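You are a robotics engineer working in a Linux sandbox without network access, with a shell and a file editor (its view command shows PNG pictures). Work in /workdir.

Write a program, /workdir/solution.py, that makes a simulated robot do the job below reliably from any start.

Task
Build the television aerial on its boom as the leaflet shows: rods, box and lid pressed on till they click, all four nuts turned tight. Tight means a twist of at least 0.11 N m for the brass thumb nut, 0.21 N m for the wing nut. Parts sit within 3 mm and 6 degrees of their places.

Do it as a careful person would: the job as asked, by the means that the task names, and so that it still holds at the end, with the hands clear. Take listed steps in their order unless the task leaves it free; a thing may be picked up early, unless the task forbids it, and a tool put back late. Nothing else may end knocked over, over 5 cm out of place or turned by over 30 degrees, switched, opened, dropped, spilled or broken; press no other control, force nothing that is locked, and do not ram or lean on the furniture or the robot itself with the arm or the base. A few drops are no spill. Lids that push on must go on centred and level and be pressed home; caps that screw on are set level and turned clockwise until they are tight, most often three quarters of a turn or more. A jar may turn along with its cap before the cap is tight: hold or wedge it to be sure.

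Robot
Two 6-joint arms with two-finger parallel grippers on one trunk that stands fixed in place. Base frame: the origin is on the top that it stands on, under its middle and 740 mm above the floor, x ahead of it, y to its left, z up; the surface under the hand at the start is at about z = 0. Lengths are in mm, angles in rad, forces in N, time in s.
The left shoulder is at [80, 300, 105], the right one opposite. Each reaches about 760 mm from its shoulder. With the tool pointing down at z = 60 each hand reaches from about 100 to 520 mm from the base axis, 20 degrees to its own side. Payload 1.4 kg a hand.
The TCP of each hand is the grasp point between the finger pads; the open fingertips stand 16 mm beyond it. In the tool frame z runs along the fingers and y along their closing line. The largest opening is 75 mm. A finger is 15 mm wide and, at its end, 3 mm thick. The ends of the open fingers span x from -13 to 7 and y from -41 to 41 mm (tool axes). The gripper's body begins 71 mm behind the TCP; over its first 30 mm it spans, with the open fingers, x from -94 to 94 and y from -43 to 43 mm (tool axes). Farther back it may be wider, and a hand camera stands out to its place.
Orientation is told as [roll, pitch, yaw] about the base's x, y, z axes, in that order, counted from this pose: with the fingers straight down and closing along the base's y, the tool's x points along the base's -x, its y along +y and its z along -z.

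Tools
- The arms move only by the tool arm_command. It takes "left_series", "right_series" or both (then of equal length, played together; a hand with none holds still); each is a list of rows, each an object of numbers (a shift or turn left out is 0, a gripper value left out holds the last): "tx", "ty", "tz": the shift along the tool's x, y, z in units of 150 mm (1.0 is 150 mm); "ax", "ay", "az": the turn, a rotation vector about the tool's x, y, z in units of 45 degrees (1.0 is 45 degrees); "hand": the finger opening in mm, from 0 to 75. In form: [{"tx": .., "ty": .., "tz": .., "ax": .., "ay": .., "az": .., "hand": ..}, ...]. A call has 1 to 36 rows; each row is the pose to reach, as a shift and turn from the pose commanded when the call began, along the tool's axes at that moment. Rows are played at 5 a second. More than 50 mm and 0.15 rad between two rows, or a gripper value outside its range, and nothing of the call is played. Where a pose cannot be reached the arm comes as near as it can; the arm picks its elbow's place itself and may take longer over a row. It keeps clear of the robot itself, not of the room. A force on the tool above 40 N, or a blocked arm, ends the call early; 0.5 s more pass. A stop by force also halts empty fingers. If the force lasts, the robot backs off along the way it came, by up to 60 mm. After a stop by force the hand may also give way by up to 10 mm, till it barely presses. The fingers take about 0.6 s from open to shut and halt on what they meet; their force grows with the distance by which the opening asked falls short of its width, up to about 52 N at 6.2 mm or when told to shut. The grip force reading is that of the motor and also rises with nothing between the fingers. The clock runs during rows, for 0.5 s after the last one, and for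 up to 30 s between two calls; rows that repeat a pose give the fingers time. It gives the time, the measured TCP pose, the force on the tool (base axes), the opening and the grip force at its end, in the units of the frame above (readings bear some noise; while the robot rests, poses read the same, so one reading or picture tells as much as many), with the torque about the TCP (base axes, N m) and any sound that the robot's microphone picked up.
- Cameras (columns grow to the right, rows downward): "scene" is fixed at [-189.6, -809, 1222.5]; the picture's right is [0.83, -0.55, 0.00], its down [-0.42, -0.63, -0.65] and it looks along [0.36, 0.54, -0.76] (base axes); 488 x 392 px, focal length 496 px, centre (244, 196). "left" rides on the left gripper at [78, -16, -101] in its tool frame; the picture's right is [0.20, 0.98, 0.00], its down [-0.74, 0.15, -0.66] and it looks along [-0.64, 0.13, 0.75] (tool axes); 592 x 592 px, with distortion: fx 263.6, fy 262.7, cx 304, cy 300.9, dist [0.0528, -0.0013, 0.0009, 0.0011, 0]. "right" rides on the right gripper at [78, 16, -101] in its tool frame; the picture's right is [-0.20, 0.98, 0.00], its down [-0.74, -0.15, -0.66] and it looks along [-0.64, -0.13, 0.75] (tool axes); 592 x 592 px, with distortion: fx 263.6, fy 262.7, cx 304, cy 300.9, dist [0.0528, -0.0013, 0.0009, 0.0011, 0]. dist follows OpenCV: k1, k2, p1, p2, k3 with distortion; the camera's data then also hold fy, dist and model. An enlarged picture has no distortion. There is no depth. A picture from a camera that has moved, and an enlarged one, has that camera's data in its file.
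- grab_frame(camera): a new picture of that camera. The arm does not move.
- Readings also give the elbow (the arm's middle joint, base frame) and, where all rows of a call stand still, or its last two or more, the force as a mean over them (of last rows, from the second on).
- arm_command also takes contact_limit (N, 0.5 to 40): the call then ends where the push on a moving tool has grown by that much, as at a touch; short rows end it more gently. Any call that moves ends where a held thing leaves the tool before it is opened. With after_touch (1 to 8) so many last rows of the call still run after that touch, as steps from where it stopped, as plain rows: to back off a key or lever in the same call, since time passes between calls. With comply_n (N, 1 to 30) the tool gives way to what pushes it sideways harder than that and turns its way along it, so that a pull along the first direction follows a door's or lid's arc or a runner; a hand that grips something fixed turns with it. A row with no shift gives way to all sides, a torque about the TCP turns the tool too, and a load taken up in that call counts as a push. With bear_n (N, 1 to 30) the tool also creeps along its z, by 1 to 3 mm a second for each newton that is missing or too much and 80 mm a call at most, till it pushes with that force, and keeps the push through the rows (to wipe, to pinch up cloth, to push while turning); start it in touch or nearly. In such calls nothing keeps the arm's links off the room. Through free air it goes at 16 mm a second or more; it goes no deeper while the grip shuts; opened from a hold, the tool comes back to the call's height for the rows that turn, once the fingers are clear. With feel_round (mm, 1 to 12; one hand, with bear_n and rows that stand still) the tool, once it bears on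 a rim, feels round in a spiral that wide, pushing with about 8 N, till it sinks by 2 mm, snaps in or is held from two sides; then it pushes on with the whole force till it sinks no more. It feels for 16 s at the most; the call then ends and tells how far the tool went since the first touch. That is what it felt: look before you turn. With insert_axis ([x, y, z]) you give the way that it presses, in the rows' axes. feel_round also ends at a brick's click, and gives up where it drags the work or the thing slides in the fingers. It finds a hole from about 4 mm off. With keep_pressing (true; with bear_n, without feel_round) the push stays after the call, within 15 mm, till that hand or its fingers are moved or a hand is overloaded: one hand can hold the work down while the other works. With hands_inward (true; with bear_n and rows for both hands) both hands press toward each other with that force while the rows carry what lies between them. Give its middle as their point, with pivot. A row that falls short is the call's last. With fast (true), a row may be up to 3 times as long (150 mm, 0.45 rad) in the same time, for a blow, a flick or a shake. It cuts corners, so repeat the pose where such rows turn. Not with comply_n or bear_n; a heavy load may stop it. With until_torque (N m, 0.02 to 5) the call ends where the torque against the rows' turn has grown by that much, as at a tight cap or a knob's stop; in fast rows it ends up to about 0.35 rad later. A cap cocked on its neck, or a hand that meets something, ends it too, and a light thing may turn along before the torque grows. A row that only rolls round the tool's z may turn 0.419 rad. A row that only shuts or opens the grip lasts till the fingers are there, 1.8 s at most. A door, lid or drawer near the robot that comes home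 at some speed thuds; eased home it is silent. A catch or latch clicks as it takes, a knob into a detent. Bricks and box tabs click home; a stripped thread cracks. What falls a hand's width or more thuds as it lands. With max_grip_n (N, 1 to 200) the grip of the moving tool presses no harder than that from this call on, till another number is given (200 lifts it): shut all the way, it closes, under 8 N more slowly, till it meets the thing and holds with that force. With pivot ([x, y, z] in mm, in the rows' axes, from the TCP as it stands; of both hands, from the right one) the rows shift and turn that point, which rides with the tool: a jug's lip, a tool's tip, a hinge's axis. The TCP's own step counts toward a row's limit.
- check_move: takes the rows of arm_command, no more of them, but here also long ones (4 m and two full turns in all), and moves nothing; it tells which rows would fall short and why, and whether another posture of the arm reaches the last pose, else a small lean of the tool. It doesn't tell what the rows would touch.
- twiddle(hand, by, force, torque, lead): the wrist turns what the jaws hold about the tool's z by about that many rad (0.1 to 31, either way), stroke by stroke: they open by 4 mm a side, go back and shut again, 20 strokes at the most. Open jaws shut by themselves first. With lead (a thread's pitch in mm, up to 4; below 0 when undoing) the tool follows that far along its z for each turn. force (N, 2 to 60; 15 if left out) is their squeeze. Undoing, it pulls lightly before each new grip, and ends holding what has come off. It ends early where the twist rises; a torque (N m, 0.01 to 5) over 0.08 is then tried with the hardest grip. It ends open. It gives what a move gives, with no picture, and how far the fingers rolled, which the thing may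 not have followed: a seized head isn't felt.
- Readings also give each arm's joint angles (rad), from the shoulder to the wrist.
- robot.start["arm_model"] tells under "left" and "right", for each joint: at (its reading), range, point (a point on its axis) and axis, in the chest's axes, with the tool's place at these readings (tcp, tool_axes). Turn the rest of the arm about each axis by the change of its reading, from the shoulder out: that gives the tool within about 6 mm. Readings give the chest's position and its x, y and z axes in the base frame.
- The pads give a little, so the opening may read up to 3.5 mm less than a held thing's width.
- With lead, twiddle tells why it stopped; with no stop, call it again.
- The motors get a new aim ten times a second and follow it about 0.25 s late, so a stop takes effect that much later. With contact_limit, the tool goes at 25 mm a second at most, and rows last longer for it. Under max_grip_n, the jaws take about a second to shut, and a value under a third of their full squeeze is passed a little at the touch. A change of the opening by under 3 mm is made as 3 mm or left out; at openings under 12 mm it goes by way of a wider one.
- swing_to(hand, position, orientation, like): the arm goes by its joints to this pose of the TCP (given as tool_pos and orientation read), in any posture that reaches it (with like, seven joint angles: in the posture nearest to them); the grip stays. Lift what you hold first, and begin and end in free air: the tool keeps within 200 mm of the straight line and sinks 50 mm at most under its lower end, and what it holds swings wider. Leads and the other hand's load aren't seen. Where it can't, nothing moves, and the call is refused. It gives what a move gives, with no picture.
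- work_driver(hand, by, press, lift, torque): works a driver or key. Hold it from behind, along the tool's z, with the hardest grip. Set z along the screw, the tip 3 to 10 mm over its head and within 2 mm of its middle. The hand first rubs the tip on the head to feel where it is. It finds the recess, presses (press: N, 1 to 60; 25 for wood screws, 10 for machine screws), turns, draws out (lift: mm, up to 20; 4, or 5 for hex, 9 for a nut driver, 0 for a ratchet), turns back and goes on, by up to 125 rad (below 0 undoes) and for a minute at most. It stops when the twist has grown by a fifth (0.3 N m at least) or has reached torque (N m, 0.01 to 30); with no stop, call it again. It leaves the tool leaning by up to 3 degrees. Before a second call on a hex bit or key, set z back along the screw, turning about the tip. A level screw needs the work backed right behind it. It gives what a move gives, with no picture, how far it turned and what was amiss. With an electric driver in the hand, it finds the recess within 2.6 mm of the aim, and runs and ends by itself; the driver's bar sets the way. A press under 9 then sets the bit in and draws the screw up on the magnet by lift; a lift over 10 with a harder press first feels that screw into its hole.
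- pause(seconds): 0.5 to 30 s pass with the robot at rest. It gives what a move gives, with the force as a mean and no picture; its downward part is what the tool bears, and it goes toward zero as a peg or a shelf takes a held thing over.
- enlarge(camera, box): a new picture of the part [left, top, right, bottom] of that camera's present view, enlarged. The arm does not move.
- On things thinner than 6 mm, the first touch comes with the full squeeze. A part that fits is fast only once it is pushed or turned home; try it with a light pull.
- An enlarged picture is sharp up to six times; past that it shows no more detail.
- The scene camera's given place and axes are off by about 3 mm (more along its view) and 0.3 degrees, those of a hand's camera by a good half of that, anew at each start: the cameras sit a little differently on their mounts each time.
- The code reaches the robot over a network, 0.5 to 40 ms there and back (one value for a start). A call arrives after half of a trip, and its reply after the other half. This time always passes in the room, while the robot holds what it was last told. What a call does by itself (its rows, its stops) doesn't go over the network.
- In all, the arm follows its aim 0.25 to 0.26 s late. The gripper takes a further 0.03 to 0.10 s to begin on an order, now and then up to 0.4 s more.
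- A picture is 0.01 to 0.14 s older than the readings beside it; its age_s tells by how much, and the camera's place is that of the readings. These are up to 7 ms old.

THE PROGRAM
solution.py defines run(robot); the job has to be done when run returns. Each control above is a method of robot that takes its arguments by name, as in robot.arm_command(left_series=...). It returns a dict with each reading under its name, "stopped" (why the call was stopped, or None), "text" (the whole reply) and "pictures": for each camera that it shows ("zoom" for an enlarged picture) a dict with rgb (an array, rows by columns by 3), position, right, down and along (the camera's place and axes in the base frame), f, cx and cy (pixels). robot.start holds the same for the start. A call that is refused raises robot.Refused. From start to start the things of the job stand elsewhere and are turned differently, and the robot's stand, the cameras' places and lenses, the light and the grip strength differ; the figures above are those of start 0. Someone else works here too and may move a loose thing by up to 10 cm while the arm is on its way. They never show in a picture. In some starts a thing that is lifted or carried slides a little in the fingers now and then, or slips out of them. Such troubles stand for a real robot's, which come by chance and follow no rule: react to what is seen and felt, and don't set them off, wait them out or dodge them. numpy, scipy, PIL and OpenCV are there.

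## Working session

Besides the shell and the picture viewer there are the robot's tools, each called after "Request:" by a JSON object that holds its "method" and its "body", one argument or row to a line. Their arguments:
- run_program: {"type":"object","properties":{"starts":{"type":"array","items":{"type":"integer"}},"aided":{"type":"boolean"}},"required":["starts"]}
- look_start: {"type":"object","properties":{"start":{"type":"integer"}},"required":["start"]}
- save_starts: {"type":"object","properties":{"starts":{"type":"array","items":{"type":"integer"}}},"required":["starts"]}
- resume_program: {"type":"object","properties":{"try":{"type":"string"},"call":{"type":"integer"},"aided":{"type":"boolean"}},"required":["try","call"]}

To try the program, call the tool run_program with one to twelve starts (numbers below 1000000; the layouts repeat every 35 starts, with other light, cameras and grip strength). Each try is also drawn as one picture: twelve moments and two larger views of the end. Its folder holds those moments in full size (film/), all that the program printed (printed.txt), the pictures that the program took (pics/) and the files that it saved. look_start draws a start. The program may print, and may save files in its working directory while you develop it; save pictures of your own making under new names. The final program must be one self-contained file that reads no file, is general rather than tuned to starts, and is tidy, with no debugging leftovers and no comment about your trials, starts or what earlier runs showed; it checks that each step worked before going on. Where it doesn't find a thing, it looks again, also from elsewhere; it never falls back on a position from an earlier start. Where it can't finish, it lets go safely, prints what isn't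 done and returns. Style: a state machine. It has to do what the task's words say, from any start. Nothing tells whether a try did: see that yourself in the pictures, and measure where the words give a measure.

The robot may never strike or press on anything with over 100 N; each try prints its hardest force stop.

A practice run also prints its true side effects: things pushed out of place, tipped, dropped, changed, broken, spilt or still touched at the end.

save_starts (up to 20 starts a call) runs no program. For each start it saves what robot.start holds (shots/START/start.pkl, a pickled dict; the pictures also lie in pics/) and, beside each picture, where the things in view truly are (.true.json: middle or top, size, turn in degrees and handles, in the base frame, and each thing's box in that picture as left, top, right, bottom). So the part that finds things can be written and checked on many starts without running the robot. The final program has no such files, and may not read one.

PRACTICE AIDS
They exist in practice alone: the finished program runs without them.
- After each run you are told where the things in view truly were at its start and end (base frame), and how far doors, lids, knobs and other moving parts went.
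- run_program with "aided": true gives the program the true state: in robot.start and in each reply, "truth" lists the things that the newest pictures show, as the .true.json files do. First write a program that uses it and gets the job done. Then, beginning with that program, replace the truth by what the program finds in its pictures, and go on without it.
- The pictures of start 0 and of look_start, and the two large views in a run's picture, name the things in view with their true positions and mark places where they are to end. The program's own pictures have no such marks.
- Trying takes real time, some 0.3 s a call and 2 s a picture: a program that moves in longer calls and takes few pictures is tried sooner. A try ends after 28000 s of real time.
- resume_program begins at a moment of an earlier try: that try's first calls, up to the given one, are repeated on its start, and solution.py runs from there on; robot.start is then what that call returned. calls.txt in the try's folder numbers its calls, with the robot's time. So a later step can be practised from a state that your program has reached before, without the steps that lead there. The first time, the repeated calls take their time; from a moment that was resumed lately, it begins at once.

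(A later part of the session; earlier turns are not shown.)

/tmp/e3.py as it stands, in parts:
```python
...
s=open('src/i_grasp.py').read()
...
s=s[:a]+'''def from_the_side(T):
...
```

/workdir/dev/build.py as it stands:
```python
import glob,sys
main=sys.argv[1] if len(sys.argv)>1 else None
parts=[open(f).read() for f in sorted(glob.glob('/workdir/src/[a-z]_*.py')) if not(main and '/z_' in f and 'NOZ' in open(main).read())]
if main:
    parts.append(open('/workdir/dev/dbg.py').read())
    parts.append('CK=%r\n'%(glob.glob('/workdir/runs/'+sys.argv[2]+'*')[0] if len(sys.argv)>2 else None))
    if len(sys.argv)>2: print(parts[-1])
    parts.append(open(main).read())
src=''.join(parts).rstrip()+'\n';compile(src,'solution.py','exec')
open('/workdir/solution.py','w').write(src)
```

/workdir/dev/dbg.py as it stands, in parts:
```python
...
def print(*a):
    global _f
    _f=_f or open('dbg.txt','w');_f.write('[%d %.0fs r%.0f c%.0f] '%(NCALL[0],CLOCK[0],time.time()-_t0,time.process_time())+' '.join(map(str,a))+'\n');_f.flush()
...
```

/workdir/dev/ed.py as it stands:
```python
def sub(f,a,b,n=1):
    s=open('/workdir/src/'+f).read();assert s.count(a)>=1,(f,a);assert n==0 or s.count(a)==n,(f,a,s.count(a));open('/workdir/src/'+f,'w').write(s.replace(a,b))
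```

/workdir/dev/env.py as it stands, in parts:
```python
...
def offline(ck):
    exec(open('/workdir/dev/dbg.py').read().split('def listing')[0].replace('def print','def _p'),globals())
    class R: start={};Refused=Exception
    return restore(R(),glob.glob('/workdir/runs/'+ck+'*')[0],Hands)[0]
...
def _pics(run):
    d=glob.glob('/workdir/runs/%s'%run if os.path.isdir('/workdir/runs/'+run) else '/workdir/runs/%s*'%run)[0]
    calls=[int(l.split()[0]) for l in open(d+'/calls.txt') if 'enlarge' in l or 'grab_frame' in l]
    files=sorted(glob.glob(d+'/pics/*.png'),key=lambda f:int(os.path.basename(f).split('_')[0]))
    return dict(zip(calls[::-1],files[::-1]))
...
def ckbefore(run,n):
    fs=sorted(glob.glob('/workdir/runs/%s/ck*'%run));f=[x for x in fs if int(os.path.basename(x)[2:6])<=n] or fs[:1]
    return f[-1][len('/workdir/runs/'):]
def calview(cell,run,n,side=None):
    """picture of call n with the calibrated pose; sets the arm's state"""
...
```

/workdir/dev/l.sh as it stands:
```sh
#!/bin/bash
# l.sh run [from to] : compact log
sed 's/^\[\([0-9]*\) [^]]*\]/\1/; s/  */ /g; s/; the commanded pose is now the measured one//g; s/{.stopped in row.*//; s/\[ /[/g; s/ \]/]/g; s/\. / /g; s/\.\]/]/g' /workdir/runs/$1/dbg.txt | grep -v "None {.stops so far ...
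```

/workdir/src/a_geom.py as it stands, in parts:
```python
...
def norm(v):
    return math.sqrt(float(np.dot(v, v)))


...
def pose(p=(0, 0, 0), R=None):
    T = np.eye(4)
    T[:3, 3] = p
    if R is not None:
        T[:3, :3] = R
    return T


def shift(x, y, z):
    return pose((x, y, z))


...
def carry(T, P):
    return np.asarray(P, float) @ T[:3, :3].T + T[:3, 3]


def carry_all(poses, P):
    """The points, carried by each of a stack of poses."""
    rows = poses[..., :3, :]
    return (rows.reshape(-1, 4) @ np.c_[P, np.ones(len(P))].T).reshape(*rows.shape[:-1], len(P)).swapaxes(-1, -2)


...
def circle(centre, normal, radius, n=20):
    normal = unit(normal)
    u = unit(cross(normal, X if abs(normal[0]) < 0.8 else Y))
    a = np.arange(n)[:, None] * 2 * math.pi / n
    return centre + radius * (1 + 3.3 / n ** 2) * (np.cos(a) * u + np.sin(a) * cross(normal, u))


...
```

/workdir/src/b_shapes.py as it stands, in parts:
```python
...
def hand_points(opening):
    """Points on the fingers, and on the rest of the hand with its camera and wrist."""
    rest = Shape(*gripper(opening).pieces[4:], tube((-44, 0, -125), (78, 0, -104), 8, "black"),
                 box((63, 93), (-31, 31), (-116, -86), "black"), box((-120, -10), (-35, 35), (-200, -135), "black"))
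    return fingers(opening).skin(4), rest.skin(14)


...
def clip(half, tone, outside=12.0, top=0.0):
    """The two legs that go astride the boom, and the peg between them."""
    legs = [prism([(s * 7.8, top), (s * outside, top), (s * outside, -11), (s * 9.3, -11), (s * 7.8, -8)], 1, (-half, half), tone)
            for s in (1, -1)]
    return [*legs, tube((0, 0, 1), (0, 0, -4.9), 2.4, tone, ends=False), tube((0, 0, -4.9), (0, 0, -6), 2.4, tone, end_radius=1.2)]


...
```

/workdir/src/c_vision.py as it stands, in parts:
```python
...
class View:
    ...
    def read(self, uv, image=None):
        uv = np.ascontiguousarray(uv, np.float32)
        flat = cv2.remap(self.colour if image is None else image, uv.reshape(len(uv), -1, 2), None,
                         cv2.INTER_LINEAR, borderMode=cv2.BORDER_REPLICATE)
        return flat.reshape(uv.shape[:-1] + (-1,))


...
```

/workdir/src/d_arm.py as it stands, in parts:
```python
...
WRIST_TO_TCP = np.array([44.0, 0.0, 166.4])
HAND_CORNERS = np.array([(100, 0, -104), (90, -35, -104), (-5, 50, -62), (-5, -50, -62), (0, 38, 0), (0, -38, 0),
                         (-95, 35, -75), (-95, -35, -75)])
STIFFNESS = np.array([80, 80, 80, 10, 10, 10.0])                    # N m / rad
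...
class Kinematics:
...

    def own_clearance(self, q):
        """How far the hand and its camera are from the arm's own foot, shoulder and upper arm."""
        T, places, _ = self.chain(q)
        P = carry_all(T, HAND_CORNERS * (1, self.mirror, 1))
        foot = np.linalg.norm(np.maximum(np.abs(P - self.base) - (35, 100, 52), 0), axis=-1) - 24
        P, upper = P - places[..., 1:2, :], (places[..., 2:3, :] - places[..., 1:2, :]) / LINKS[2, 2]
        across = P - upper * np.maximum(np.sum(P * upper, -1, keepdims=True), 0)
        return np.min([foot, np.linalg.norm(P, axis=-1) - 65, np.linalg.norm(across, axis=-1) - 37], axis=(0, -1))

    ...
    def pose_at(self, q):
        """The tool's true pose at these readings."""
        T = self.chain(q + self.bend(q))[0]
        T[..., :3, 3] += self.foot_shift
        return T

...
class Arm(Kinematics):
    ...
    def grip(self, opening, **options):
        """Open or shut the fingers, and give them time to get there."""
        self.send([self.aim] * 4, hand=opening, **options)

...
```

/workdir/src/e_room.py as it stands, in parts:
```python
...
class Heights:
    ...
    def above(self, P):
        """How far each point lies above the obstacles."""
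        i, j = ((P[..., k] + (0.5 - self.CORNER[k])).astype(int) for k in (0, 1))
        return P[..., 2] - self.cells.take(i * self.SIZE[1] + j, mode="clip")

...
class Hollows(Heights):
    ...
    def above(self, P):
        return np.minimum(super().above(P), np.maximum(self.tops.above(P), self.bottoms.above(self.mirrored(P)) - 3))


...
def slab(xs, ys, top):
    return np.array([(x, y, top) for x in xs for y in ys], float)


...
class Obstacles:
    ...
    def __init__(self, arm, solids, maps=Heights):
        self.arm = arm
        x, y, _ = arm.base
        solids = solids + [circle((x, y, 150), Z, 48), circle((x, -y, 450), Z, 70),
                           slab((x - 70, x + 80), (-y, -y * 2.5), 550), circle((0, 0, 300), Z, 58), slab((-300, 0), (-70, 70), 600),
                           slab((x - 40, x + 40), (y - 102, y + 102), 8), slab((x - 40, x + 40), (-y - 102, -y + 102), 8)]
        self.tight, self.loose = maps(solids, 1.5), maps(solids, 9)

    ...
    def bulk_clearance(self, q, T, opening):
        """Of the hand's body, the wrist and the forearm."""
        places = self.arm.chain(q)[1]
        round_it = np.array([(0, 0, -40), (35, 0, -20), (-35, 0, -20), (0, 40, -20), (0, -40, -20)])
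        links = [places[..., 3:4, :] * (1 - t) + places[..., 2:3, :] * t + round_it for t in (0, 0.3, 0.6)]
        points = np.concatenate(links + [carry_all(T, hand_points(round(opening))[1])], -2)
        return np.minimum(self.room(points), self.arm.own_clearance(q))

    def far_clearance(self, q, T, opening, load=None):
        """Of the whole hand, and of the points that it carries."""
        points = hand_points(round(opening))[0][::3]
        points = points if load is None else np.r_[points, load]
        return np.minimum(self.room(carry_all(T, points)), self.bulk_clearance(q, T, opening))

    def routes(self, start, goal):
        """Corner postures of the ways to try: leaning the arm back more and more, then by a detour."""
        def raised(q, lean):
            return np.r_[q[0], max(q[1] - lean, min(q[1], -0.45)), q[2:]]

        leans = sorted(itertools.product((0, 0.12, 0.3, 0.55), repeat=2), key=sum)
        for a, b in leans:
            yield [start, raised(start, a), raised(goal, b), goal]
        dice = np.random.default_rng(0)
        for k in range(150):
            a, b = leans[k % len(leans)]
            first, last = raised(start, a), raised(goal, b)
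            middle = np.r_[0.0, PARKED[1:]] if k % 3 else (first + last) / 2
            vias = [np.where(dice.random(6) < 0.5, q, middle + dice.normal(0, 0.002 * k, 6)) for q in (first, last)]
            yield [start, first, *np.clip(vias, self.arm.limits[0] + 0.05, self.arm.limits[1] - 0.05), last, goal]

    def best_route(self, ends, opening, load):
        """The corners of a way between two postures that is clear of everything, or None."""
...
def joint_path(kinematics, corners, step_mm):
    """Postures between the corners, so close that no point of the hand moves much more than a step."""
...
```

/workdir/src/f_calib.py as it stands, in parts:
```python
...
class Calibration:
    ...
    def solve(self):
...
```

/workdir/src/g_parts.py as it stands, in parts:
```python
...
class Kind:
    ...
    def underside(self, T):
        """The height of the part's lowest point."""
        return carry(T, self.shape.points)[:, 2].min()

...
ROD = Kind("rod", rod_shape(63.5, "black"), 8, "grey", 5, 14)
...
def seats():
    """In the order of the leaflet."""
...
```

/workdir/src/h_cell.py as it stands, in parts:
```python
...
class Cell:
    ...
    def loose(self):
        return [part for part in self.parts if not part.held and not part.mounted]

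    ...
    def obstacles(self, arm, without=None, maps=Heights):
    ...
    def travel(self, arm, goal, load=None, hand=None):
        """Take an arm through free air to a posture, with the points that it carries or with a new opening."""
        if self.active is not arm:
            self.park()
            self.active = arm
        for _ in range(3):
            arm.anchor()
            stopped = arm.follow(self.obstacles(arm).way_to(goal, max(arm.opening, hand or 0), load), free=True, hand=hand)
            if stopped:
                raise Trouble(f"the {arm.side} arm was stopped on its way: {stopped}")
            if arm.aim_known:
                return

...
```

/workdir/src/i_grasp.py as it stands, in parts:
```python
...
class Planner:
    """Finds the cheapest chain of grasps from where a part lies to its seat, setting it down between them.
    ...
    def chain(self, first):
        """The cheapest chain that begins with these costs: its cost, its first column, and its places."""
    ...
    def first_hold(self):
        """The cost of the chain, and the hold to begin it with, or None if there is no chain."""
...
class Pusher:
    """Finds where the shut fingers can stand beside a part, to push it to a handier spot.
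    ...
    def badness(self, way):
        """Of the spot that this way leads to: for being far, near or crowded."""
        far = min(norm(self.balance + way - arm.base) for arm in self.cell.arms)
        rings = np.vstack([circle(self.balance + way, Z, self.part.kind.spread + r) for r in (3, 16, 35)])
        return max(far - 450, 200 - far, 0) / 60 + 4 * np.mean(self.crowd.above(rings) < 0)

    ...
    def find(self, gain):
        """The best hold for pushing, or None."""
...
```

View /workdir/v/a.jpg

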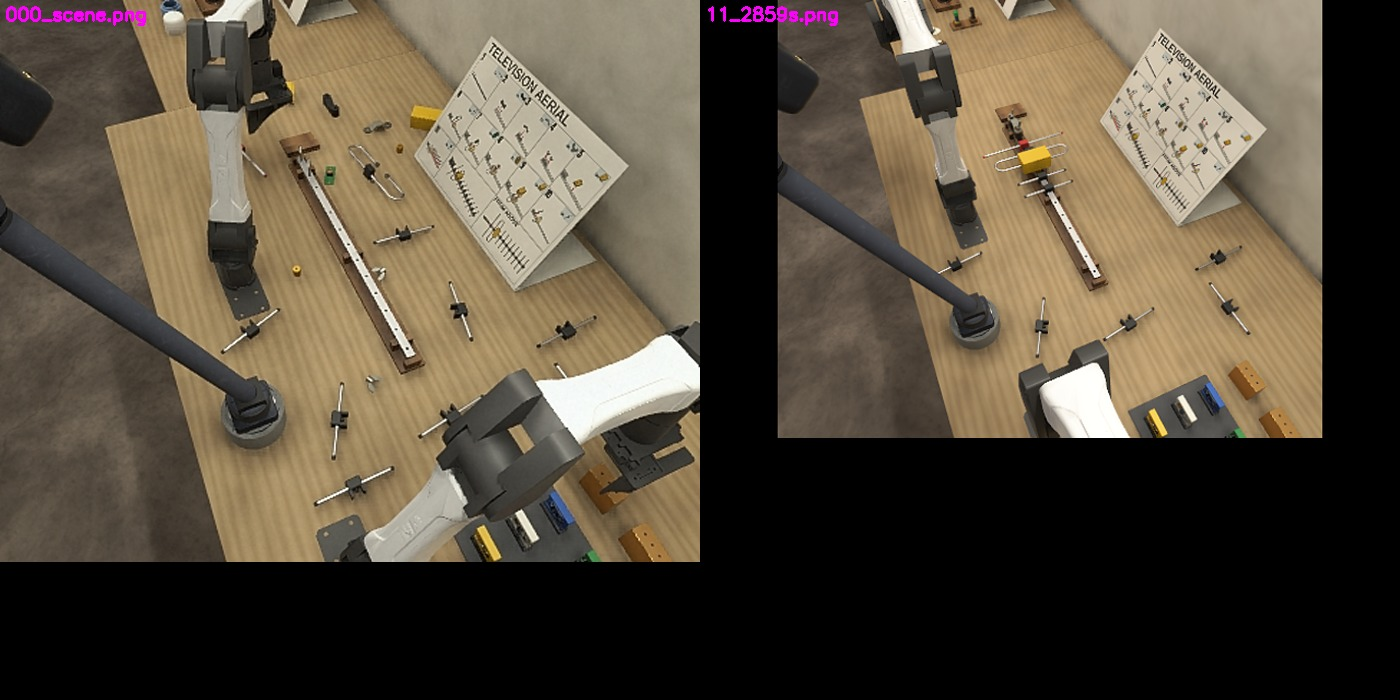

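```bash
cd /workdir && cat > dev/t1.py <<'E'
exec(open('/workdir/dev/env.py').read())
exec(open('/workdir/src/z_job.py').read())
cell=offline('049_start58/ck1451')
part=cell.loose()[0];seat=[s for s in seats() if s.kind is ROD][2]
print(part.pose)
part.pose=shift(0,0,-part.kind.underside(part.pose))@part.pose
pl=Planner(cell,part,seat);cost,h=pl.first_hold()
arm=h.arm;print(cost,arm.side,h.tool,h.opening,h.cost)
q,m=arm.solve(h.hover);print(q,m)
ar=cell.obstacles(arm)
for op in (h.opening,30,75):
  print(op,ar.far_clearance(q,arm.pose_at(q),op),ar.bulk_clearance(q,arm.pose_at(q),op),arm.own_clearance(q))
ends=np.array([arm.q,q])
for k,c in enumerate(ar.routes(*ends)):
    if k>16:break
    path=joint_path(arm,c,10);cl=ar.far_clearance(path,arm.pose_at(path),30);oc=arm.own_clearance(path)
    print(k,len(path),cl.min().round(),cl.argmin(),oc.min().round())
for back in (0,15,30,55,80,120,160):
    q,m=arm.solve(h.tool@shift(0,0,-back));print(back,q,m,ar.far_clearance(q,arm.pose_at(q),30),arm.own_clearance(q))
E
export OMP_NUM_THREADS=1 OPENBLAS_NUM_THREADS=1; python dev/t1.py
```

```text
[[ -0.93  -0.     0.36  44.82]
 [ -0.36   0.01  -0.93 171.31]
 [ -0.    -1.    -0.    12.9 ]
 [  0.     0.     0.     1.  ]]
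4.2106531722611225 left [[  0.9    0.36  -0.24   4.54]
 [  0.35  -0.93  -0.09 150.26]
 [ -0.26  -0.    -0.97  18.45]
 [  0.     0.     0.     1.  ]] 20 0.08097376164427653
[ 1.86 -0.52  2.4   1.09  1.34 -0.93] 0.23359410238800027
20 10.016175545750265 10.016175545750265 10.016175545750265
30 10.016175545750265 10.016175545750265 10.016175545750265
75 -443.39234655461604 -443.39234655461604 10.016175545750265
0 93 -442.0 86 10.0
1 93 -442.0 86 10.0
2 97 -441.0 90 10.0
3 97 -441.0 90 10.0
4 93 -442.0 86 10.0
5 103 -437.0 95 10.0
6 97 -441.0 90 10.0
7 103 -437.0 95 10.0
8 93 -442.0 86 10.0
9 106 -435.0 98 10.0
10 103 -437.0 95 10.0
11 97 -441.0 90 10.0
12 106 -435.0 98 10.0
13 103 -437.0 95 10.0
14 106 -435.0 98 10.0
15 106 -435.0 98 10.0
16 106 -434.0 98 10.0
0 [ 1.93 -0.44  2.57  0.82  1.36 -0.86] 0.32293299422062594 2.651327243582182 13.729626620284463
15 [ 1.91 -0.47  2.53  0.9   1.35 -0.88] 0.29035538788957915 13.609982057954213 13.609982057954213
30 [ 1.89 -0.49  2.48  0.97  1.35 -0.9 ] 0.26423538253314993 10.117241535271411 10.117241535271411
55 [ 1.86 -0.52  2.4   1.09  1.34 -0.93] 0.23359410238800027 10.016175545750265 10.016175545750265
80 [ 1.82 -0.54  2.31  1.2   1.34 -0.97] 0.21709163497059492 24.763754373036335 24.763754373036335
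120 [ 1.76 -0.54  2.16  1.37  1.33 -1.03] 0.16459089524381332 35.44068879944362 35.44068879944362
160 [ 1.7  -0.52  1.99  1.53  1.32 -1.09] 0.0037371206115366373 47.1690201931052 47.1690201931052
```

```bash
cd /workdir && grep -l "robot's body" runs/04[5-9]*/dbg.txt runs/03[5-9]*/dbg.txt; grep -h "robot's body\|meet" runs/04[5-9]*/dbg.txt | grep -v "met something" | sed 's/.*row [0-9]*: //; s/short by.*//' | sort | uniq -c; sed -n 1,3p runs/049_start58/calls.txt | cut -c1-300; grep -n "^146[5-9] " runs/049_start58/calls.txt | cut -c1-260; W=150 dev/l.sh 047_start23 0 9999 | grep -n "chain rod\|pull\|no clear\|met some" | sed -n 1,40p | cut -c1-150
```

```text
runs/047_start22/dbg.txt
runs/047_start23/dbg.txt
runs/049_start58/dbg.txt
runs/035_start1/dbg.txt
runs/035_start14/dbg.txt
runs/035_start19/dbg.txt
runs/035_start5/dbg.txt
runs/035_start8/dbg.txt
runs/036_start0/dbg.txt
runs/036_start1/dbg.txt
runs/036_start2/dbg.txt
runs/036_start3/dbg.txt
runs/037_start10/dbg.txt
runs/037_start17/dbg.txt
     11 the arm would meet the robot's body; 
1 0.8 s swing_to
2 4.3 s arm_command
3 4.3 s grab_frame
1465:1465 2626.1 s grab_frame
1466:1466 2628.7 s arm_command
1467:1467 2628.8 s enlarge
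1468:1468 2629.6 s arm_command
1469:1469 2630.3 s arm_command
167:432 pull False ('left', array([312., 224., 16]), array([0.1 , -0.26, -0.96]), 'way', array([45., -78., 0]), np.float64(1.6))
173:435 pull False ('left', array([301., 204., 26]), array([0.04, -0.06, -1]), 'way', array([58., -16., 0]), np.float64(1.07))
470:1053 pull False ('left', array([635., 589., 44]), array([0.73, -0.28, -0.62]), 'way', array([-87., -23., 0]), np.float64(3.73))
564:1251 chain rod [402 264 8] tilt 90 cost 1.68 left w 24 z [0.02 0.6 -0.8] 
576:1267 chain rod [440 300 16] tilt 0 cost 0.00 left w 16 z [0 0 -1] M
600:1302 chain rod [413 55 8] tilt 89 cost 3.61 left w 24 z [0.49 -0.1 -0.86] 
612:1320 chain rod [440 300 8] tilt 90 cost 1.65 left w 24 z [-0 0.6 -0.8] 
624:1336 chain rod [440 300 16] tilt 0 cost 0.00 left w 16 z [0 0 -1] M
647:1369 chain rod [47 166 8] tilt 89 cost 4.22 left w 6 z [-0.24 -0.1 -0.97] 
649:1370 approach: there is no clear way
654:1373 chain rod [46 164 8] tilt 89 cost 4.73 right w 24 z [-0.58 0.45 -0.69] 
663:1383 pick: the fingers met something at the rod
668:1387 chain rod [43 167 14] tilt 90 cost 4.59 right w 24 z [-0.62 0.48 -0.62] 
677:1394 pick: the fingers met something at the rod
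683:1404 chain rod [124 -55 8] tilt 89 cost 3.39 right w 24 z [-0.54 0.3 -0.79] 
695:1424 chain rod [120 -65 8] tilt 90 cost 1.76 left w 24 z [-0.52 -0.3 -0.8] 
708:1443 chain rod [120 65 16] tilt 0 cost 0.00 left w 16 z [0 0 -1] M
732:1475 chain rod [298 -123 8] tilt 90 cost 3.68 right w 24 z [-0.05 0.26 -0.96] 
744:1494 chain rod [295 -130 8] tilt 90 cost 1.87 left w 24 z [0.63 -0.37 -0.68] 
757:1519 chain rod [120 65 16] tilt 0 cost 0.00 left w 16 z [0 0 -1] M
782:1554 chain rod [45 166 8] tilt 89 cost 4.27 left w 6 z [0.24 0.03 -0.97] 
784:1555 approach: there is no clear way
789:1558 chain rod [46 165 8] tilt 89 cost 3.19 right w 24 z [-0.45 0.57 -0.68] 
808:1586 chain rod [43 165 13] tilt 90 cost 4.64 right w 6 z [-0.51 0.06 -0.86] 
810:1587 approach: there is no clear way
815:1592 chain rod [566 -59 8] tilt 89 cost 4.24 right w 24 z [0.27 0.61 -0.75] 
827:1619 chain rod [106 -164 8] tilt 89 cost 3.98 right w 6 z [-0.27 -0 -0.96] 
839:1640 chain rod [120 -90 8] tilt 90 cost 1.76 left w 24 z [-0.52 -0.3 -0.8] 
851:1663 chain rod [220 -110 16] tilt 0 cost 0.00 left w 16 z [0 0 -1] M
874:1697 chain rod [570 -62 8] tilt 90 cost 4.35 right w 24 z [0.19 0.64 -0.74] 
886:1719 chain rod [571 -65 8] tilt 89 cost 5.22 right w 24 z [0.17 0.65 -0.74] 
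898:1746 chain rod [574 -65 8] tilt 89 cost 5.97 right w 24 z [0.11 0.72 -0.68] 
899:1746 pull False ('right', array([601., -74., 19]), array([0.31, 0.66, -0.69]), 'way', array([-90., 0., 0]), np.float64(1.9))
907:1757 chain rod [492 -66 8] tilt 90 cost 4.45 right w 24 z [0.11 0.66 -0.74] 
919:1783 chain rod [512 -173 8] tilt 89 cost 1.91 right w 24 z [0.73 0.03 -0.69] 
931:1802 chain rod [430 -180 16] tilt 0 cost 0.17 right w 16 z [0.15 0.09 -0.98] M
960:1869 chain rod [491 -66 8] tilt 90 cost 2.36 right w 24 z [-0.18 0.57 -0.8] 
972:1894 chain rod [385 -110 16] tilt 0 cost 0.00 right w 16 z [0 0 -1] M
995:1927 chain rod [41 166 8] tilt 90 cost 4.18 right w 6 z [-0.52 0.06 -0.85] 
1007:1960 chain rod [120 -90 8] tilt 90 cost 1.63 right w 24 z [0.63 0.37 -0.68] 
```

```bash
cd /workdir && grep -n "def hand_points" -A22 src/g_parts.py; grep -n "def gripper" -A18 src/g_parts.py
```

```text
(no output)
```

```bash
cd /workdir && grep -n "def hand_points" -B1 -A16 src/*.py | cut -d- -f3- ; grep -n "def gripper" -A16 src/*.py | cut -d- -f3-; for r in 047_start22 047_start23 049_start58 037_start10 037_start17 036_start0 036_start1 036_start2 036_start3 035_start1 035_start14 035_start19 035_start5 035_start8; do grep "robot's body" runs/$r/dbg.txt | sed "s/^\[\([0-9]*\) .*{.\([a-z]*\) hand.*short by/$r \1 \2/" | head -3 | cut -c1-80; done
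```

```text
@functools.lru_cache(200)
src/b_shapes.py:44:def hand_points(opening):
    """Points on the fingers, and on the rest of the hand with its camera and wrist."""
    rest = Shape(*gripper(opening).pieces[4:], tube((-44, 0, -125), (78, 0, -104), 8, "black"),
                 box((63, 93), (-31, 31), (-116, -86), "black"), box((-120, -10), (-35, 35), (-200, -135), "black"))
    return fingers(opening).skin(4), rest.skin(14)


# ---------------------------------------------------------------------------
# The boom and the parts.  The boom's frame lies on the table under its middle, with y toward the
# clamp studs; each part's frame has the same axes once the part is in its place.
# ---------------------------------------------------------------------------

BOOM_TOP, STUD_TOP = 31.0, 75.0
STUDS = (262.0, 210.0)
REFLECTOR_HOLE, BOX_HOLE = 170.0, 91.0
ROD_HOLES = tuple(39.0 - 43.0 * k for k in range(8))
TERMINALS = (22.0, -22.0)
src/b_shapes.py:35:def gripper(opening):
    """All of the hand that its camera can see."""
    half = opening / 2 + 26
    return Shape(*finger_pieces(opening), box((-95, 8), (-half, half), (-74, -63), "black"),
                 box((-90, 8), (-46, 46), (-92, -72), "black"), tube((-44, 0, -90), (-44, 0, -200), 31, "black"),
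                 *[box((-68, 7), (s * (opening / 2 + 3), s * half), (-64, -50), "black") for s in (1, -1)])


@functools.lru_cache(200)
def hand_points(opening):
    """Points on the fingers, and on the rest of the hand with its camera and wrist."""
    rest = Shape(*gripper(opening).pieces[4:], tube((-44, 0, -125), (78, 0, -104), 8, "black"),
                 box((63, 93), (-31, 31), (-116, -86), "black"), box((-120, -10), (-35, 35), (-200, -135), "black"))
    return fingers(opening).skin(4), rest.skin(14)


# ---------------------------------------------------------------------------
047_start22 1522 right 4.0 mm and 0.017 rad)"}
047_start22 1523 right 12.0 mm and 0.0 rad)"}
047_start23 1382 right 6.0 mm and 0.0 rad)"}
047_start23 1383 right 14.0 mm and 0.052 rad)"}
047_start23 1393 right 4.0 mm and 0.0 rad)"}
049_start58 1468 right 5.0 mm and 0.0 rad)"}
049_start58 1469 right 14.0 mm and 0.052 rad)"}
049_start58 1479 right 7.0 mm and 0.017 rad)"}
037_start10 1708 right 7.0 mm and 0.017 rad)"}
037_start17 1465 right 9.0 mm and 0.0 rad)"}
037_start17 1472 right 11.0 mm and 0.0 rad)"}
037_start17 1479 right 7.0 mm and 0.0 rad)"}
[0 0s r7 c1] [-1.07  0.4   0.41 -0.3  26.01] 31 left hand would fall short: row 
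[0 0s r7 c1] [ 0.32  0.16  1.53 -0.1  18.54] 31 left hand would fall short: row 
[0 0s r7 c1] [-0.09  0.13 -0.85  0.31 51.62] 36 left hand would fall short: row 
[0 0s r7 c1] [-0.06  0.1  -0.15  0.73 49.84] 36 left hand would fall short: row 
[0 0s r7 c1] [-1.52  0.39 -0.29  0.27 32.2 ] 30 left hand would fall short: row 
[0 0s r40 c2] [-1.34  0.13 -1.66  0.31 20.25] 35 right hand would fall short: ro
[0 0s r8 c1] [ -1.4    0.12  -0.99   0.42 141.69] 29 left hand would fall short:
[0 0s r41 c2] [-0.61  0.5   0.23 -0.64 98.6 ] 31 right hand would fall short: ro
[0 0s r41 c2] [-1.2   0.72 -0.72  0.79 51.27] 34 right hand would fall short: ro
[0 0s r7 c1] [-0.4  -0.19 -1.07 -0.   33.93] 36 left hand would fall short: row 
[0 0s r7 c1] [ -1.7    0.64  -1.51   0.43 141.53] 28 left hand would fall short:
[0 0s r38 c2] [ 0.2   0.47  0.95  0.66 30.3 ] 29 right hand would fall short: ro
035_start1 1658 right 10.0 mm and 0.052 rad)"}
035_start1 1660 right 28.0 mm and 0.0 rad)"}
035_start1 1662 right 27.0 mm and 0.0 rad)"}
035_start14 1348 left 14.0 mm and 0.017 rad)"}
035_start14 1350 left 18.0 mm and 0.035 rad)"}
035_start14 1352 left 17.0 mm and 0.017 rad)"}
035_start19 1655 right 11.0 mm and 0.07 rad)"}
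035_start5 3002 right 4.0 mm and 0.0 rad)"}
035_start5 3056 right 6.0 mm and 0.017 rad)"}
035_start5 3083 right 7.0 mm and 0.07 rad)"}
035_start8 1596 right 4.0 mm and 0.017 rad)"}
035_start8 1598 right 18.0 mm and 0.035 rad)"}
035_start8 1600 right 8.0 mm and 0.035 rad)"}
```

```bash
cd /workdir && cat > dev/t2.py <<'E'
exec(open('/workdir/dev/env.py').read())
exec(open('/workdir/src/z_job.py').read())
def report(arm,q,tag):
    T,pl,_=arm.chain(q);pts=np.r_[pl[1:],[T[:3,3]]]
    s=''
    for name,a,b in zip(('upper','fore','w1','w2','hand'),pts,pts[1:]):
        P=a+np.linspace(0,1,30)[:,None]*(b-a);d=np.hypot(P[:,0],P[:,1]);k=d.argmin()
        if d[k]<200: s+=f' {name} {d[k]:.0f} z{P[k,2]:.0f} x{P[k,0]:.0f};'
    H=carry(T,hand_points(30)[1]);d=np.hypot(H[:,0],H[:,1]);k=d.argmin()
    print(tag,arm.side,T[:3,3].round(),s,'body',d[k].round(),H[k].round(),'own',arm.own_clearance(q).round())
for run,n in [('047_start22',1522),('047_start23',1382),('047_start23',1393),('049_start58',1468),('049_start58',1479),('037_start10',1708),('037_start17',1465),('037_start17',1479),('035_start1',1658),('035_start14',1348),('035_start19',1655),('035_start5',3002),('035_start8',1596),('047_start23',1563),('047_start23',1564),('047_start23',1410),('047_start23',1411),('047_start23',1412)]:
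    try:
        cell=offline(ckbefore(run,n));m=max(k for k in _pics(run) if k<n)
        side='left' if run=='035_start14' else 'right'
        v,arm=calview(cell,run,m,side)
        q=arm.solve(arm.pose@shift(0,0,8))[0]
        report(arm,q,f'{run} {m}')
    except Exception as e: print(run,n,repr(e)[:80])
E
export OMP_NUM_THREADS=1 OPENBLAS_NUM_THREADS=1; python dev/t2.py
```

```text
047_start22 1521 right [ 142. -409.   26.]  body 390.0 [  96. -378.  112.] own 11.0
047_start23 1381 right [ 59. 150.  34.]  upper 187 z343 x85; fore 114 z278 x113; w1 142 z244 x128; w2 163 z178 x134; hand 155 z98 x92; body 109.0 [72. 82. 83.] own 219.0
047_start23 1392 right [ 59. 149.  30.]  upper 191 z343 x88; fore 122 z269 x120; w1 146 z230 x136; w2 168 z165 x144; hand 155 z81 x91; body 109.0 [67. 86. 89.] own 219.0
049_start58 1467 right [ 58. 154.  35.]  upper 185 z341 x85; fore 113 z281 x111; w1 142 z244 x127; w2 165 z178 x133; hand 158 z109 x96; body 111.0 [71. 86. 84.] own 223.0
049_start58 1478 right [ 60. 151.  31.]  upper 191 z343 x89; fore 123 z269 x121; w1 147 z230 x138; w2 170 z166 x146; hand 157 z87 x96; body 111.0 [69. 87. 90.] own 221.0
037_start10 1703 right [ 224. -395.   37.]  body 396.0 [ 200. -342.  154.] own 58.0
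037_start17 1464 right [131. -96.  51.]  fore 185 z239 x30; w1 168 z167 x26; w2 168 z167 x26; hand 152 z103 x84; body 107.0 [ 51. -94. 108.] own -9.0
037_start17 1478 right [129. -95.  48.]  fore 183 z239 x31; w1 167 z167 x27; w2 167 z167 x27; hand 151 z101 x83; body 106.0 [ 50. -93. 106.] own -9.0
035_start1 1657 right [ 206. -310.   41.]  body 169.0 [ 107. -131.  158.] own 9.0
035_start14 1347 left [610. 521.  40.]  body 734.0 [495. 543. 206.] own 183.0
035_start19 1653 right [ 180. -319.   44.]  body 316.0 [ 153. -277.  165.] own -4.0
035_start5 3001 right [ 170. -248.   26.]  body 175.0 [ 111. -136.  225.] own -6.0
035_start8 1595 right [ 328. -141.   85.]  body 261.0 [ 238. -107.  174.] own 142.0
047_start23 1558 right [ 71. 155. 145.]  upper 128 z293 x85; fore 96 z328 x95; w1 177 z311 x113; w2 177 z311 x113; hand 170 z145 x71; body 126.0 [ 59. 111. 229.] own 146.0
047_start23 1558 right [ 71. 155. 145.]  upper 128 z293 x85; fore 96 z328 x95; w1 177 z311 x113; w2 177 z311 x113; hand 170 z145 x71; body 126.0 [ 59. 111. 229.] own 146.0
047_start23 1404 right [ 96. 138. 119.]  upper 135 z264 x113; fore 127 z281 x124; hand 168 z119 x96; body 116.0 [102.  54. 207.] own 83.0
047_start23 1410 right [155. -79.  60.]  hand 174 z60 x155; body 144.0 [107. -97. 170.] own 74.0
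047_start23 1410 right [155. -79.  60.]  hand 174 z60 x155; body 144.0 [107. -97. 170.] own 74.0
```

```bash
cd /workdir && cat > dev/t2.py <<'E'
exec(open('/workdir/dev/env.py').read())
exec(open('/workdir/src/z_job.py').read())
def report(arm,q,tag):
    T,pl,_=arm.chain(q)
    P=carry(T,HAND_CORNERS*(1,arm.mirror,1))
    out=[]
    for b in (arm.base,arm.base*(1,-1,1)):
        d=np.linalg.norm(np.maximum(np.abs(P-b)-(35,100,52),0),axis=-1)-24
        out.append(f'{d.min():.0f} k{d.argmin()} {P[d.argmin()].round()}')
    print(tag,arm.side,T[:3,3].round(),out,'own',arm.own_clearance(q).round())
for run,n in [('047_start22',1522),('047_start23',1382),('047_start23',1393),('049_start58',1468),('049_start58',1479),('047_start23',1564),('047_start23',1935),('047_start23',1937),('047_start23',1939)]:
    try:
        cell=offline(ckbefore(run,n));m=max(k for k in _pics(run) if k<n)
        v,arm=calview(cell,run,m,'right')
        q=arm.solve(arm.pose@shift(0,0,8))[0]
        report(arm,q,f'{run} {m}')
    except Exception as e: print(run,n,repr(e)[:80])
E
export OMP_NUM_THREADS=1 OPENBLAS_NUM_THREADS=1; python dev/t2.py; W=140 dev/l.sh 047_start23 1554 1590;  W=140 dev/l.sh 047_start23 1927 1945; W=140 dev/l.sh 047_start22 1510 1530
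```

```text
047_start22 1521 right [ 142. -409.   26.] ['13 k4 [ 132. -372.   29.]', '543 k2 [ 125. -365.   91.]'] own 11.0
047_start23 1381 right [ 59. 150.  34.] ['219 k1 [145.  38.  37.]', '-4 k4 [ 82. 180.  33.]'] own 219.0
047_start23 1392 right [ 59. 149.  30.] ['219 k1 [146.  38.  21.]', '-3 k4 [ 82. 179.  29.]'] own 219.0
049_start58 1467 right [ 58. 154.  35.] ['223 k1 [144.  42.  38.]', '-8 k4 [ 81. 184.  34.]'] own 223.0
049_start58 1478 right [ 60. 151.  31.] ['221 k1 [147.  39.  22.]', '-5 k4 [ 84. 181.  31.]'] own 221.0
047_start23 1558 right [ 71. 155. 145.] ['305 k6 [138.  79. 220.]', '69 k5 [ 89. 188. 144.]'] own 146.0
047_start23 1932 right [ 73. 160.  26.] ['284 k3 [ 96. 106.  80.]', '-22 k4 [ 78. 198.  26.]'] own 236.0
047_start23 1932 right [ 73. 160.  26.] ['284 k3 [ 96. 106.  80.]', '-22 k4 [ 78. 198.  26.]'] own 236.0
047_start23 1932 right [ 73. 160.  26.] ['284 k3 [ 96. 106.  80.]', '-22 k4 [ 78. 198.  26.]'] own 236.0
1554 at_seat [0 0.2 0 0.3 0.2 0.1] [0.69, 0.78, 0.72, 0.8]
1554 > tick_off rod
1554 true 
1554 > choose rod
1554 chain rod [45 166 8] tilt 89 cost 4.27 left w 6 z [0.24 0.03 -0.97] 
1554 > approach rod
1555 approach: there is no clear way
1555 > recover rod
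1555 > look_round rod
1558 notice +rod[46 165 10] 0.61
1558 > choose rod
1558 chain rod [46 165 8] tilt 89 cost 3.19 right w 24 z [-0.45 0.57 -0.68] 
1558 > approach rod
1564 refind rod 0.65 moved [2.13 3.07 4.43 0.06 0.36 -0.22] vs rest [4.6 -0.25 0.93]
1564 hold.follow [2.13 3.07 4.43 0.06 0.36 -0.22] floor 4.4 score 0.8
1564 > pick rod
1566 hold.follow [-1.43 -0.92 -0.15 0.21 0.16 0.35] floor 4.2 score 0.81
1572 ! arm_command None {'right hand out of reach, approached as far as the arm can': "row 1 (row 1: the arm would meet the robot's body; sh
1572 settled [0.87 -2.51 1.59] -> [-1.3 -1.4 -1.47 -0.18 0.37 0.45] calls 5 F [-0.2 -3.5 -0.2]
1575 held rod False [0.49, 0.49] G [1.6 -2.6 1.4 -22.5 0.4 -20.5] gap 32.2
1576 held rod False [0.4, 0.4, 0.42, 0.34] G [1.6 -2.6 1.4 -22.5 0.4 -20.5] gap 32.2
1576 pick: the rod does not show in the hand
1576 > recover rod
1577 > recover_load rod
1578 held rod False [0.45] G [1.6 -2.6 1.4 -22.5 0.4 -20.5] gap 32.2
1579 held rod False [0.41, 0.39, 0.42, 0.3] G [1.6 -2.6 1.4 -22.5 0.4 -20.5] gap 32.2
1579 > put_back rod
1582 > look_round rod
1586 notice +rod[43 165 13] 0.73
1586 > choose rod
1586 chain rod [43 165 13] tilt 90 cost 4.64 right w 6 z [-0.51 0.06 -0.86] 
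1586 > approach rod
1587 approach: there is no clear way
1587 > recover rod
1588 > look_round rod
1927 at_seat [-0.2 -0.1 0.4 -0.2 0.3 0.2] [0.68, 0.75, 0.76, 0.81]
1927 > tick_off rod
1927 true 
1927 > choose rod
1927 chain rod [41 166 8] tilt 90 cost 4.18 right w 6 z [-0.52 0.06 -0.85] 
1927 > approach rod
1930 refind rod 0.69 moved [-1.51 0.43 2.92 -0.04 -0.06 -0.36] vs rest [3.27 0.3 1.6]
1930 hold.follow [-1.51 0.43 2.92 -0.04 -0.06 -0.36] floor 2.9 score 0.81
1930 > pick rod
1932 hold.follow [3.07 -1.03 0.69 -0.18 -0.49 0.32] floor 3.7 score 0.8
1512 ! arm_command None {'heard': 'snap'}
1513 pressed True snap p [330.8 -222.5 49.6] F [-0.4 0.4 -0.7] aim-m [-0 -2 -5 7 -2 1] gap 15.4
1513 > release rod
1515 > check_seat rod
1516 at_seat [-0.2 -0 0.6 -0.6 0.4 0] [0.73, 0.74, 0.79, 0.81]
1516 > tick_off rod
1516 true 
1516 > choose rod
1516 chain rod [161 -406 8] tilt 89 cost 4.24 right w 6 z [-0.01 -0.01 -1] 
1516 > approach rod
1519 refind rod 0.81 moved [-0.12 -1.47 4.2 0.61 -0.02 -0.38] vs rest [4.34 0.3 0.39]
1519 hold.follow [-0.12 -1.47 4.2 0.61 -0.02 -0.38] floor 4.2 score 0.81
1519 > pick rod
1521 hold.follow [-1.44 -0.72 -0.45 -0.43 0.64 0.18] floor 3.7 score 0.73
1522 ! arm_command None {'right hand out of reach, approached as far as the arm can': "row 1 (row 1: the arm would meet the robot's body; sh
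1523 ! arm_command None {'right hand out of reach, approached as far as the arm can': "row 1 (row 1: the arm would meet the robot's body; sh
1523 settled [0.55 -0.13 11.55] -> [0.55 -0.13 11.55 0.48 -0.38 -0.15] calls 1 F [-1.1 -1.1 1.2]
1523 pick: the fingers met something at the rod
1523 > recover rod
1526 > look_round rod
1529 notice +rod[158 -407 10] 0.63
1529 > choose rod
1529 chain rod [158 -407 8] tilt 89 cost 4.98 right w 24 z [0.01 0.62 -0.79] 
1529 > approach rod
```

```bash
cd /workdir && cp -r src src_bak7 && grep -n "own_clearance" src/*.py dev/dbg.py | cut -c1-120 && cat > dev/e1.py <<'E'
exec(open('dev/ed.py').read())
sub('d_arm.py','''HAND_CORNERS = np.array([(100, 0, -104), (90, -35, -104), (-5, 50, -62), (-5, -50, -62), (0, 38, 0), (0, -38, 0),
                         (-95, 35, -75), (-95, -35, -75)])''','''HAND_CORNERS = np.array([(100, 0, -104), (90, -35, -104), (-5, 50, -62), (-5, -50, -62), (-95, 35, -75), (-95, -35, -75)])''')
sub('d_arm.py','''    def own_clearance(self, q):
        """How far the hand and its camera are from the arm's own foot, shoulder and upper arm."""
        T, places, _ = self.chain(q)
        P = carry_all(T, HAND_CORNERS * (1, self.mirror, 1))
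        foot = np.linalg.norm(np.maximum(np.abs(P - self.base) - (35, 100, 52), 0), axis=-1) - 24
''','''    def own_clearance(self, q, opening):
        """How far the hand and its camera are from both arms' feet, and from their own shoulder and upper arm."""
        T, places, _ = self.chain(q)
        tips = [(0, side * (opening / 2 + 2), 14) for side in (1, -1)]
        P = carry_all(T, np.r_[HAND_CORNERS, tips] * (1, self.mirror, 1))
        foot = np.min([np.linalg.norm(np.maximum(np.abs(P - self.base * (1, side, 1)) - (35, 100, 52), 0), axis=-1)
                       for side in (1, -1)], axis=0) - 24
''')
sub('e_room.py','self.arm.own_clearance(q))','self.arm.own_clearance(q, opening))')
sub('e_room.py','''slab((x - 70, x + 80), (-y, -y * 2.5), 550), circle((0, 0, 300), Z, 58), slab((-300, 0), (-70, 70), 600),
                           slab((x - 40, x + 40), (y - 102, y + 102), 8), slab((x - 40, x + 40), (-y - 102, -y + 102), 8)]''','''slab((x - 70, x + 80), (-y, -y * 2.5), 550),
                           circle((0, 0, 300), Z, 58), slab((-300, 0), (-55, 55), 600),
                           *[slab((x - 40, x + 40), (foot - 102, foot + 102), 8) for foot in (y, -y)]]''')
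sub('e_room.py','''circle((x, -y, 450), Z, 70),
                           slab(''','''circle((x, -y, 450), Z, 70), slab(''')
sub('e_room.py','''        """Corner postures of the ways to try: leaning the arm back more and more, then by a detour."""
        def raised(q, lean):
            return np.r_[q[0], max(q[1] - lean, min(q[1], -0.45)), q[2:]]
''','''        """Corner postures of the ways to try: raising the hand more and more, then by a detour."""
        def raised(q, lean):
            back = np.clip(q[1] + 0.45, 0, lean)
            unfold = (lean - back) * (q[2] > 2)
            return q + (0, -back, -unfold, min(unfold, max(1.45 - q[3], 0)), 0, 0)
''')
sub('h_cell.py','''            self.active = arm
        for _ in range(3):''','''            self.active = arm
        if hand is not None and hand < arm.opening - 20:
            arm.grip(hand)
        for _ in range(3):''')
sub('i_grasp.py','''        """Of the spot that this way leads to: for being far, near or crowded."""
        far = min(norm(self.balance + way - arm.base) for arm in self.cell.arms)
        rings = np.vstack([circle(self.balance + way, Z, self.part.kind.spread + r) for r in (3, 16, 35)])
        return max(far - 450, 200 - far, 0) / 60 + 4 * np.mean(self.crowd.above(rings) < 0)''','''        """Of the spot that this way leads to: for being far, near, back between the shoulders, or crowded."""
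        spot = self.balance + way
        far = min(norm(spot - arm.base) for arm in self.cell.arms)
        rings = np.vstack([circle(spot, Z, self.part.kind.spread + r) for r in (3, 16, 35)])
        return (max(far - 450, 200 - far, 0) + 2 * max(110 - spot[0], 0)) / 60 + 4 * np.mean(self.crowd.above(rings) < 0)''')
E
python dev/e1.py; cat > dev/t1.py <<'E'
exec(open('/workdir/dev/env.py').read())
exec(open('/workdir/src/z_job.py').read())
cell=offline('049_start58/ck1451')
part=cell.loose()[0];seat=[s for s in seats() if s.kind is ROD][2]
part.pose=shift(0,0,-part.kind.underside(part.pose))@part.pose
for k in range(6):
    t=time.time()
    pl=Planner(cell,part,seat);cost,h=pl.first_hold()
    if h is None: print('none');break
    arm=h.arm;q,m=arm.solve(h.hover);ar=cell.obstacles(arm)
    print(round(cost,2),arm.side,h.tool[:3,3],h.tool[:3,2],h.opening,round(h.cost,2),q,ar.best_route(np.array([arm.q,q]),h.opening,None) is not None,round(time.time()-t,1))
    cell.failed_holds.append(h.tool)
for b in (False,True):
    h=Pusher(cell,part,b).find(.2)
    if h: print(h.arm.side,h.tool[:3,3],h.tool[:3,2],h.way,h.cost,cell.obstacles(h.arm).best_route(np.array([h.arm.q,h.arm.solve(h.hover)[0]]),0,None) is not None)
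E
export OMP_NUM_THREADS=1 OPENBLAS_NUM_THREADS=1; python dev/t1.py
```

```text
src/d_arm.py:75:    def own_clearance(self, q):
src/e_room.py:88:        return np.minimum(self.room(points), self.arm.own_clearance(q))
3.92 left [ 22.39 157.19  18.86] [-0.    0.01 -1.  ] 20 0.01 [ 2.03 -0.35  2.31  1.17  1.55 -0.78] True 1.4
4.58 left [  1.88 149.23  18.82] [-0.    0.01 -1.  ] 20 0.45 [ 2.11 -0.28  2.27  1.15  1.55 -0.7 ] False 1.5
4.73 left [ -3.6  148.65  17.34] [ 0.5   0.06 -0.87] 30 0.6 [ 2.47  0.21  2.04  1.34  1.82 -0.54] True 1.1
5.27 left [ 22.39 157.19  18.86] [-0.    0.01 -1.  ] 20 1.36 [ 2.03 -0.35  2.31  1.17  1.55 -0.78] True 1.2
5.34 left [  1.86 149.24  18.82] [ 0.  0. -1.] 34 1.21 [ 2.19 -0.35  2.32  1.17  1.55 -1.14] True 1.0
5.53 left [ 16.91 156.6   17.38] [ 0.5   0.06 -0.87] 30 1.62 [ 2.44  0.14  2.13  1.31  1.83 -0.56] True 1.1
left [ 20.81 165.7   25.17] [ 0.04 -0.04 -1.  ] [90.  0.  0.] 2.5119471089032306 True
left [ 20.81 165.7   25.17] [ 0.04 -0.04 -1.  ] [90.  0.  0.] 2.526780085925764 True
```

```bash
cd /workdir && export OMP_NUM_THREADS=1 OPENBLAS_NUM_THREADS=1; cat dev/mp.py; python dev/build.py dev/mp.py 049_start58/ck1451
```

```text
class Enough(BaseException): pass
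def run(robot):
    robot=Spy(robot)
    try:
        job,state=resume(robot)
        n0=sum(s.done for s in job.seats);c0=NCALL[0]
        f=Job.choose
        def choose(self):
            if sum(s.done for s in self.seats)>=n0+MORE or NCALL[0]>c0+CALLS: raise Enough()
            return f(self)
        Job.choose=choose
        job.run(state)
    except Enough: pass
    except Exception:
        print(traceback.format_exc());raise
    _print('done',sum(s.done for s in job.seats),'of 19; cpu %.0f'%time.process_time())
MORE,CALLS=1,260
CK='/workdir/runs/049_start58/ck1451_choose_rod.pkl'
```

Request:
{"method": "resume_program", "body": {
  "try": "049_start58",
  "call": 1451
}}

```text
start 58: the program ran to its end; ended at 2700 s after 66 calls; force stops 0; side effects: none; picture: runs/050_start58/film.png
truly, at the start (base frame, mm): folded dipole middle [428.0, 458.0, 11.0], turned 7.0 degrees; matching board middle [332.0, 495.0, 7.0], turned 152.0 degrees; mast clamp block middle [425.0, 717.0, 11.0], turned -89.0 degrees; mast clamp strap middle [500.0, 604.0, 8.0], turned -2.0 degrees; short aerial rod middle [126.0, -56.0, 8.0], turned 151.0 degrees; short aerial rod middle [106.0, -167.0, 8.0], turned 92.0 degrees; short aerial rod middle [44.0, 169.0, 8.0], turned -69.0 degrees; short aerial rod middle [515.0, -175.0, 8.0], turned -178.0 degrees; short aerial rod middle [297.0, -121.0, 8.0], turned -81.0 degrees; short aerial rod middle [413.0, 55.0, 8.0], turned -12.0 degrees; short aerial rod middle [568.0, -60.0, 8.0], turned -85.0 degrees; short aerial rod middle [403.0, 267.0, 8.0], turned -93.0 degrees; long reflector rod middle [167.0, 656.0, 8.0], turned 14.0 degrees; junction box base middle [339.0, 810.0, 19.0], turned -18.0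 degrees; brass thumb nut middle [168.0, 261.0, 9.0], turned 155.0 degrees; junction box lid middle [615.0, 567.0, 18.0], turned -130.0 degrees
truly, at the end (base frame, mm): folded dipole middle [280.0, 380.0, 45.0], turned -91.0 degrees; mast clamp block middle [279.0, 507.0, 42.0], turned -90.0 degrees; mast clamp strap middle [279.0, 506.0, 61.0], turned 90.0 degrees; short aerial rod middle [126.0, -56.0, 8.0], turned 151.0 degrees; short aerial rod middle [280.0, 224.0, 34.0], turned 91.0 degrees; short aerial rod middle [515.0, -175.0, 8.0], turned -178.0 degrees; short aerial rod middle [297.0, -121.0, 8.0], turned -81.0 degrees; short aerial rod middle [280.0, 267.0, 34.0], turned -89.0 degrees; short aerial rod middle [568.0, -60.0, 8.0], turned -85.0 degrees; short aerial rod middle [280.0, 310.0, 34.0], turned -90.0 degrees; long reflector rod middle [280.0, 441.0, 34.0], turned 91.0 degrees; junction box base middle [280.0, 362.0, 39.0], turned -90.0 degrees; junction box lid middle [280.0, 362.0, 53.0], turned 90.0 degrees; aerial boom middle [280.0, 270.0, 46.0], turned -90.0 degrees; leaflet middle [629.0, 265.0, 133.0], turned -90.0 degrees; yellow plug-in module middle [237.0, -322.0, 32.0], turned -90.0 degrees
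done 14 of 19; cpu 12
```

```bash
cd /workdir; W=150 dev/l.sh 050_start58 0 9999 | grep -v "notice\|look \|hold.follow" | head -50
```

```text
1451 > choose rod
1451 chain rod [47 167 13] tilt 90 cost 3.92 left w 6 z [-0 0.01 -1] 
1451 > approach rod
1455 refind rod 0.86 moved [-3.4 -1.01 -0.17 -0.76 0.62 0.21] vs rest [4.83 -0.47 0.62]
1455 > pick rod
1458 settled [-0.81 -0.3 -0.12] -> [-0.81 -0.3 -0.12 -0.02 -0.07 -0.2] calls 0 F [-0.9 -0.4 0.2]
1461 held rod True [0.82, 0.81] G [-0.1 -0 -0.4 -0.3 -0.2 0.1] gap 4.7
1461 > put_down rod
1461 dest ([118.0, 71.0, 8.0], 90)
1462 put_down: there is no clear way
1462 > recover rod
1463 > recover_load rod
1464 > put_down rod
1464 dest ([124.0, 538.0, 8.0], 90)
1472 true 
1472 > choose rod
1472 chain rod [120 535 8] tilt 90 cost 1.74 left w 24 z [0.63 0.37 -0.68] 
1472 > approach rod
1475 refind rod 0.75 moved [0.19 -0 3.97 0.53 0.74 -0.12] vs rest [3.97 0.53 0.74]
1475 > pick rod
1478 settled [-0.62 0.7 -0.29] -> [-0.62 0.7 -0.29 -0.3 0 0.16] calls 0 F [0.7 0 -0.7]
1481 held rod True [0.81, 0.81] G [0.4 0.3 0.2 0 -0.4 0.1] gap 22.9
1481 > put_down rod
1481 dest ([120.0, 535.0, 11.0], 0)
1488 true 
1488 > choose rod
1488 chain rod [120 535 16] tilt 0 cost 0.00 left w 16 z [0 0 -1] M
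1488 > approach rod
1491 refind rod 0.81 moved [1.17 -1.65 3.45 0.47 0.61 0.67] vs rest [3.45 0.47 0.61]
1491 > pick rod
1494 settled [-0.98 -0.34 -0.23] -> [-0.98 -0.34 -0.23 -0.27 -0.02 -0.04] calls 0 F [0.2 -0.2 -0.6]
1497 held rod True [0.79, 0.79] G [1 0.2 0 0.6 0.6 0.1] gap 15.2
1497 > fit rod
1507 > press rod
1513 ! arm_command None {'heard': 'snap'}
1514 pressed True snap p [279.6 224.4 50.3] F [-0.1 -0.8 -0.7] aim-m [-1 -5 -2 5 1 2] gap 15.2
1514 > release rod
1516 > check_seat rod
1517 at_seat [-0 0.2 0.1 0.3 -0 0.5] [0.71, 0.75, 0.78, 0.83]
1517 > tick_off rod
1517 true 
```

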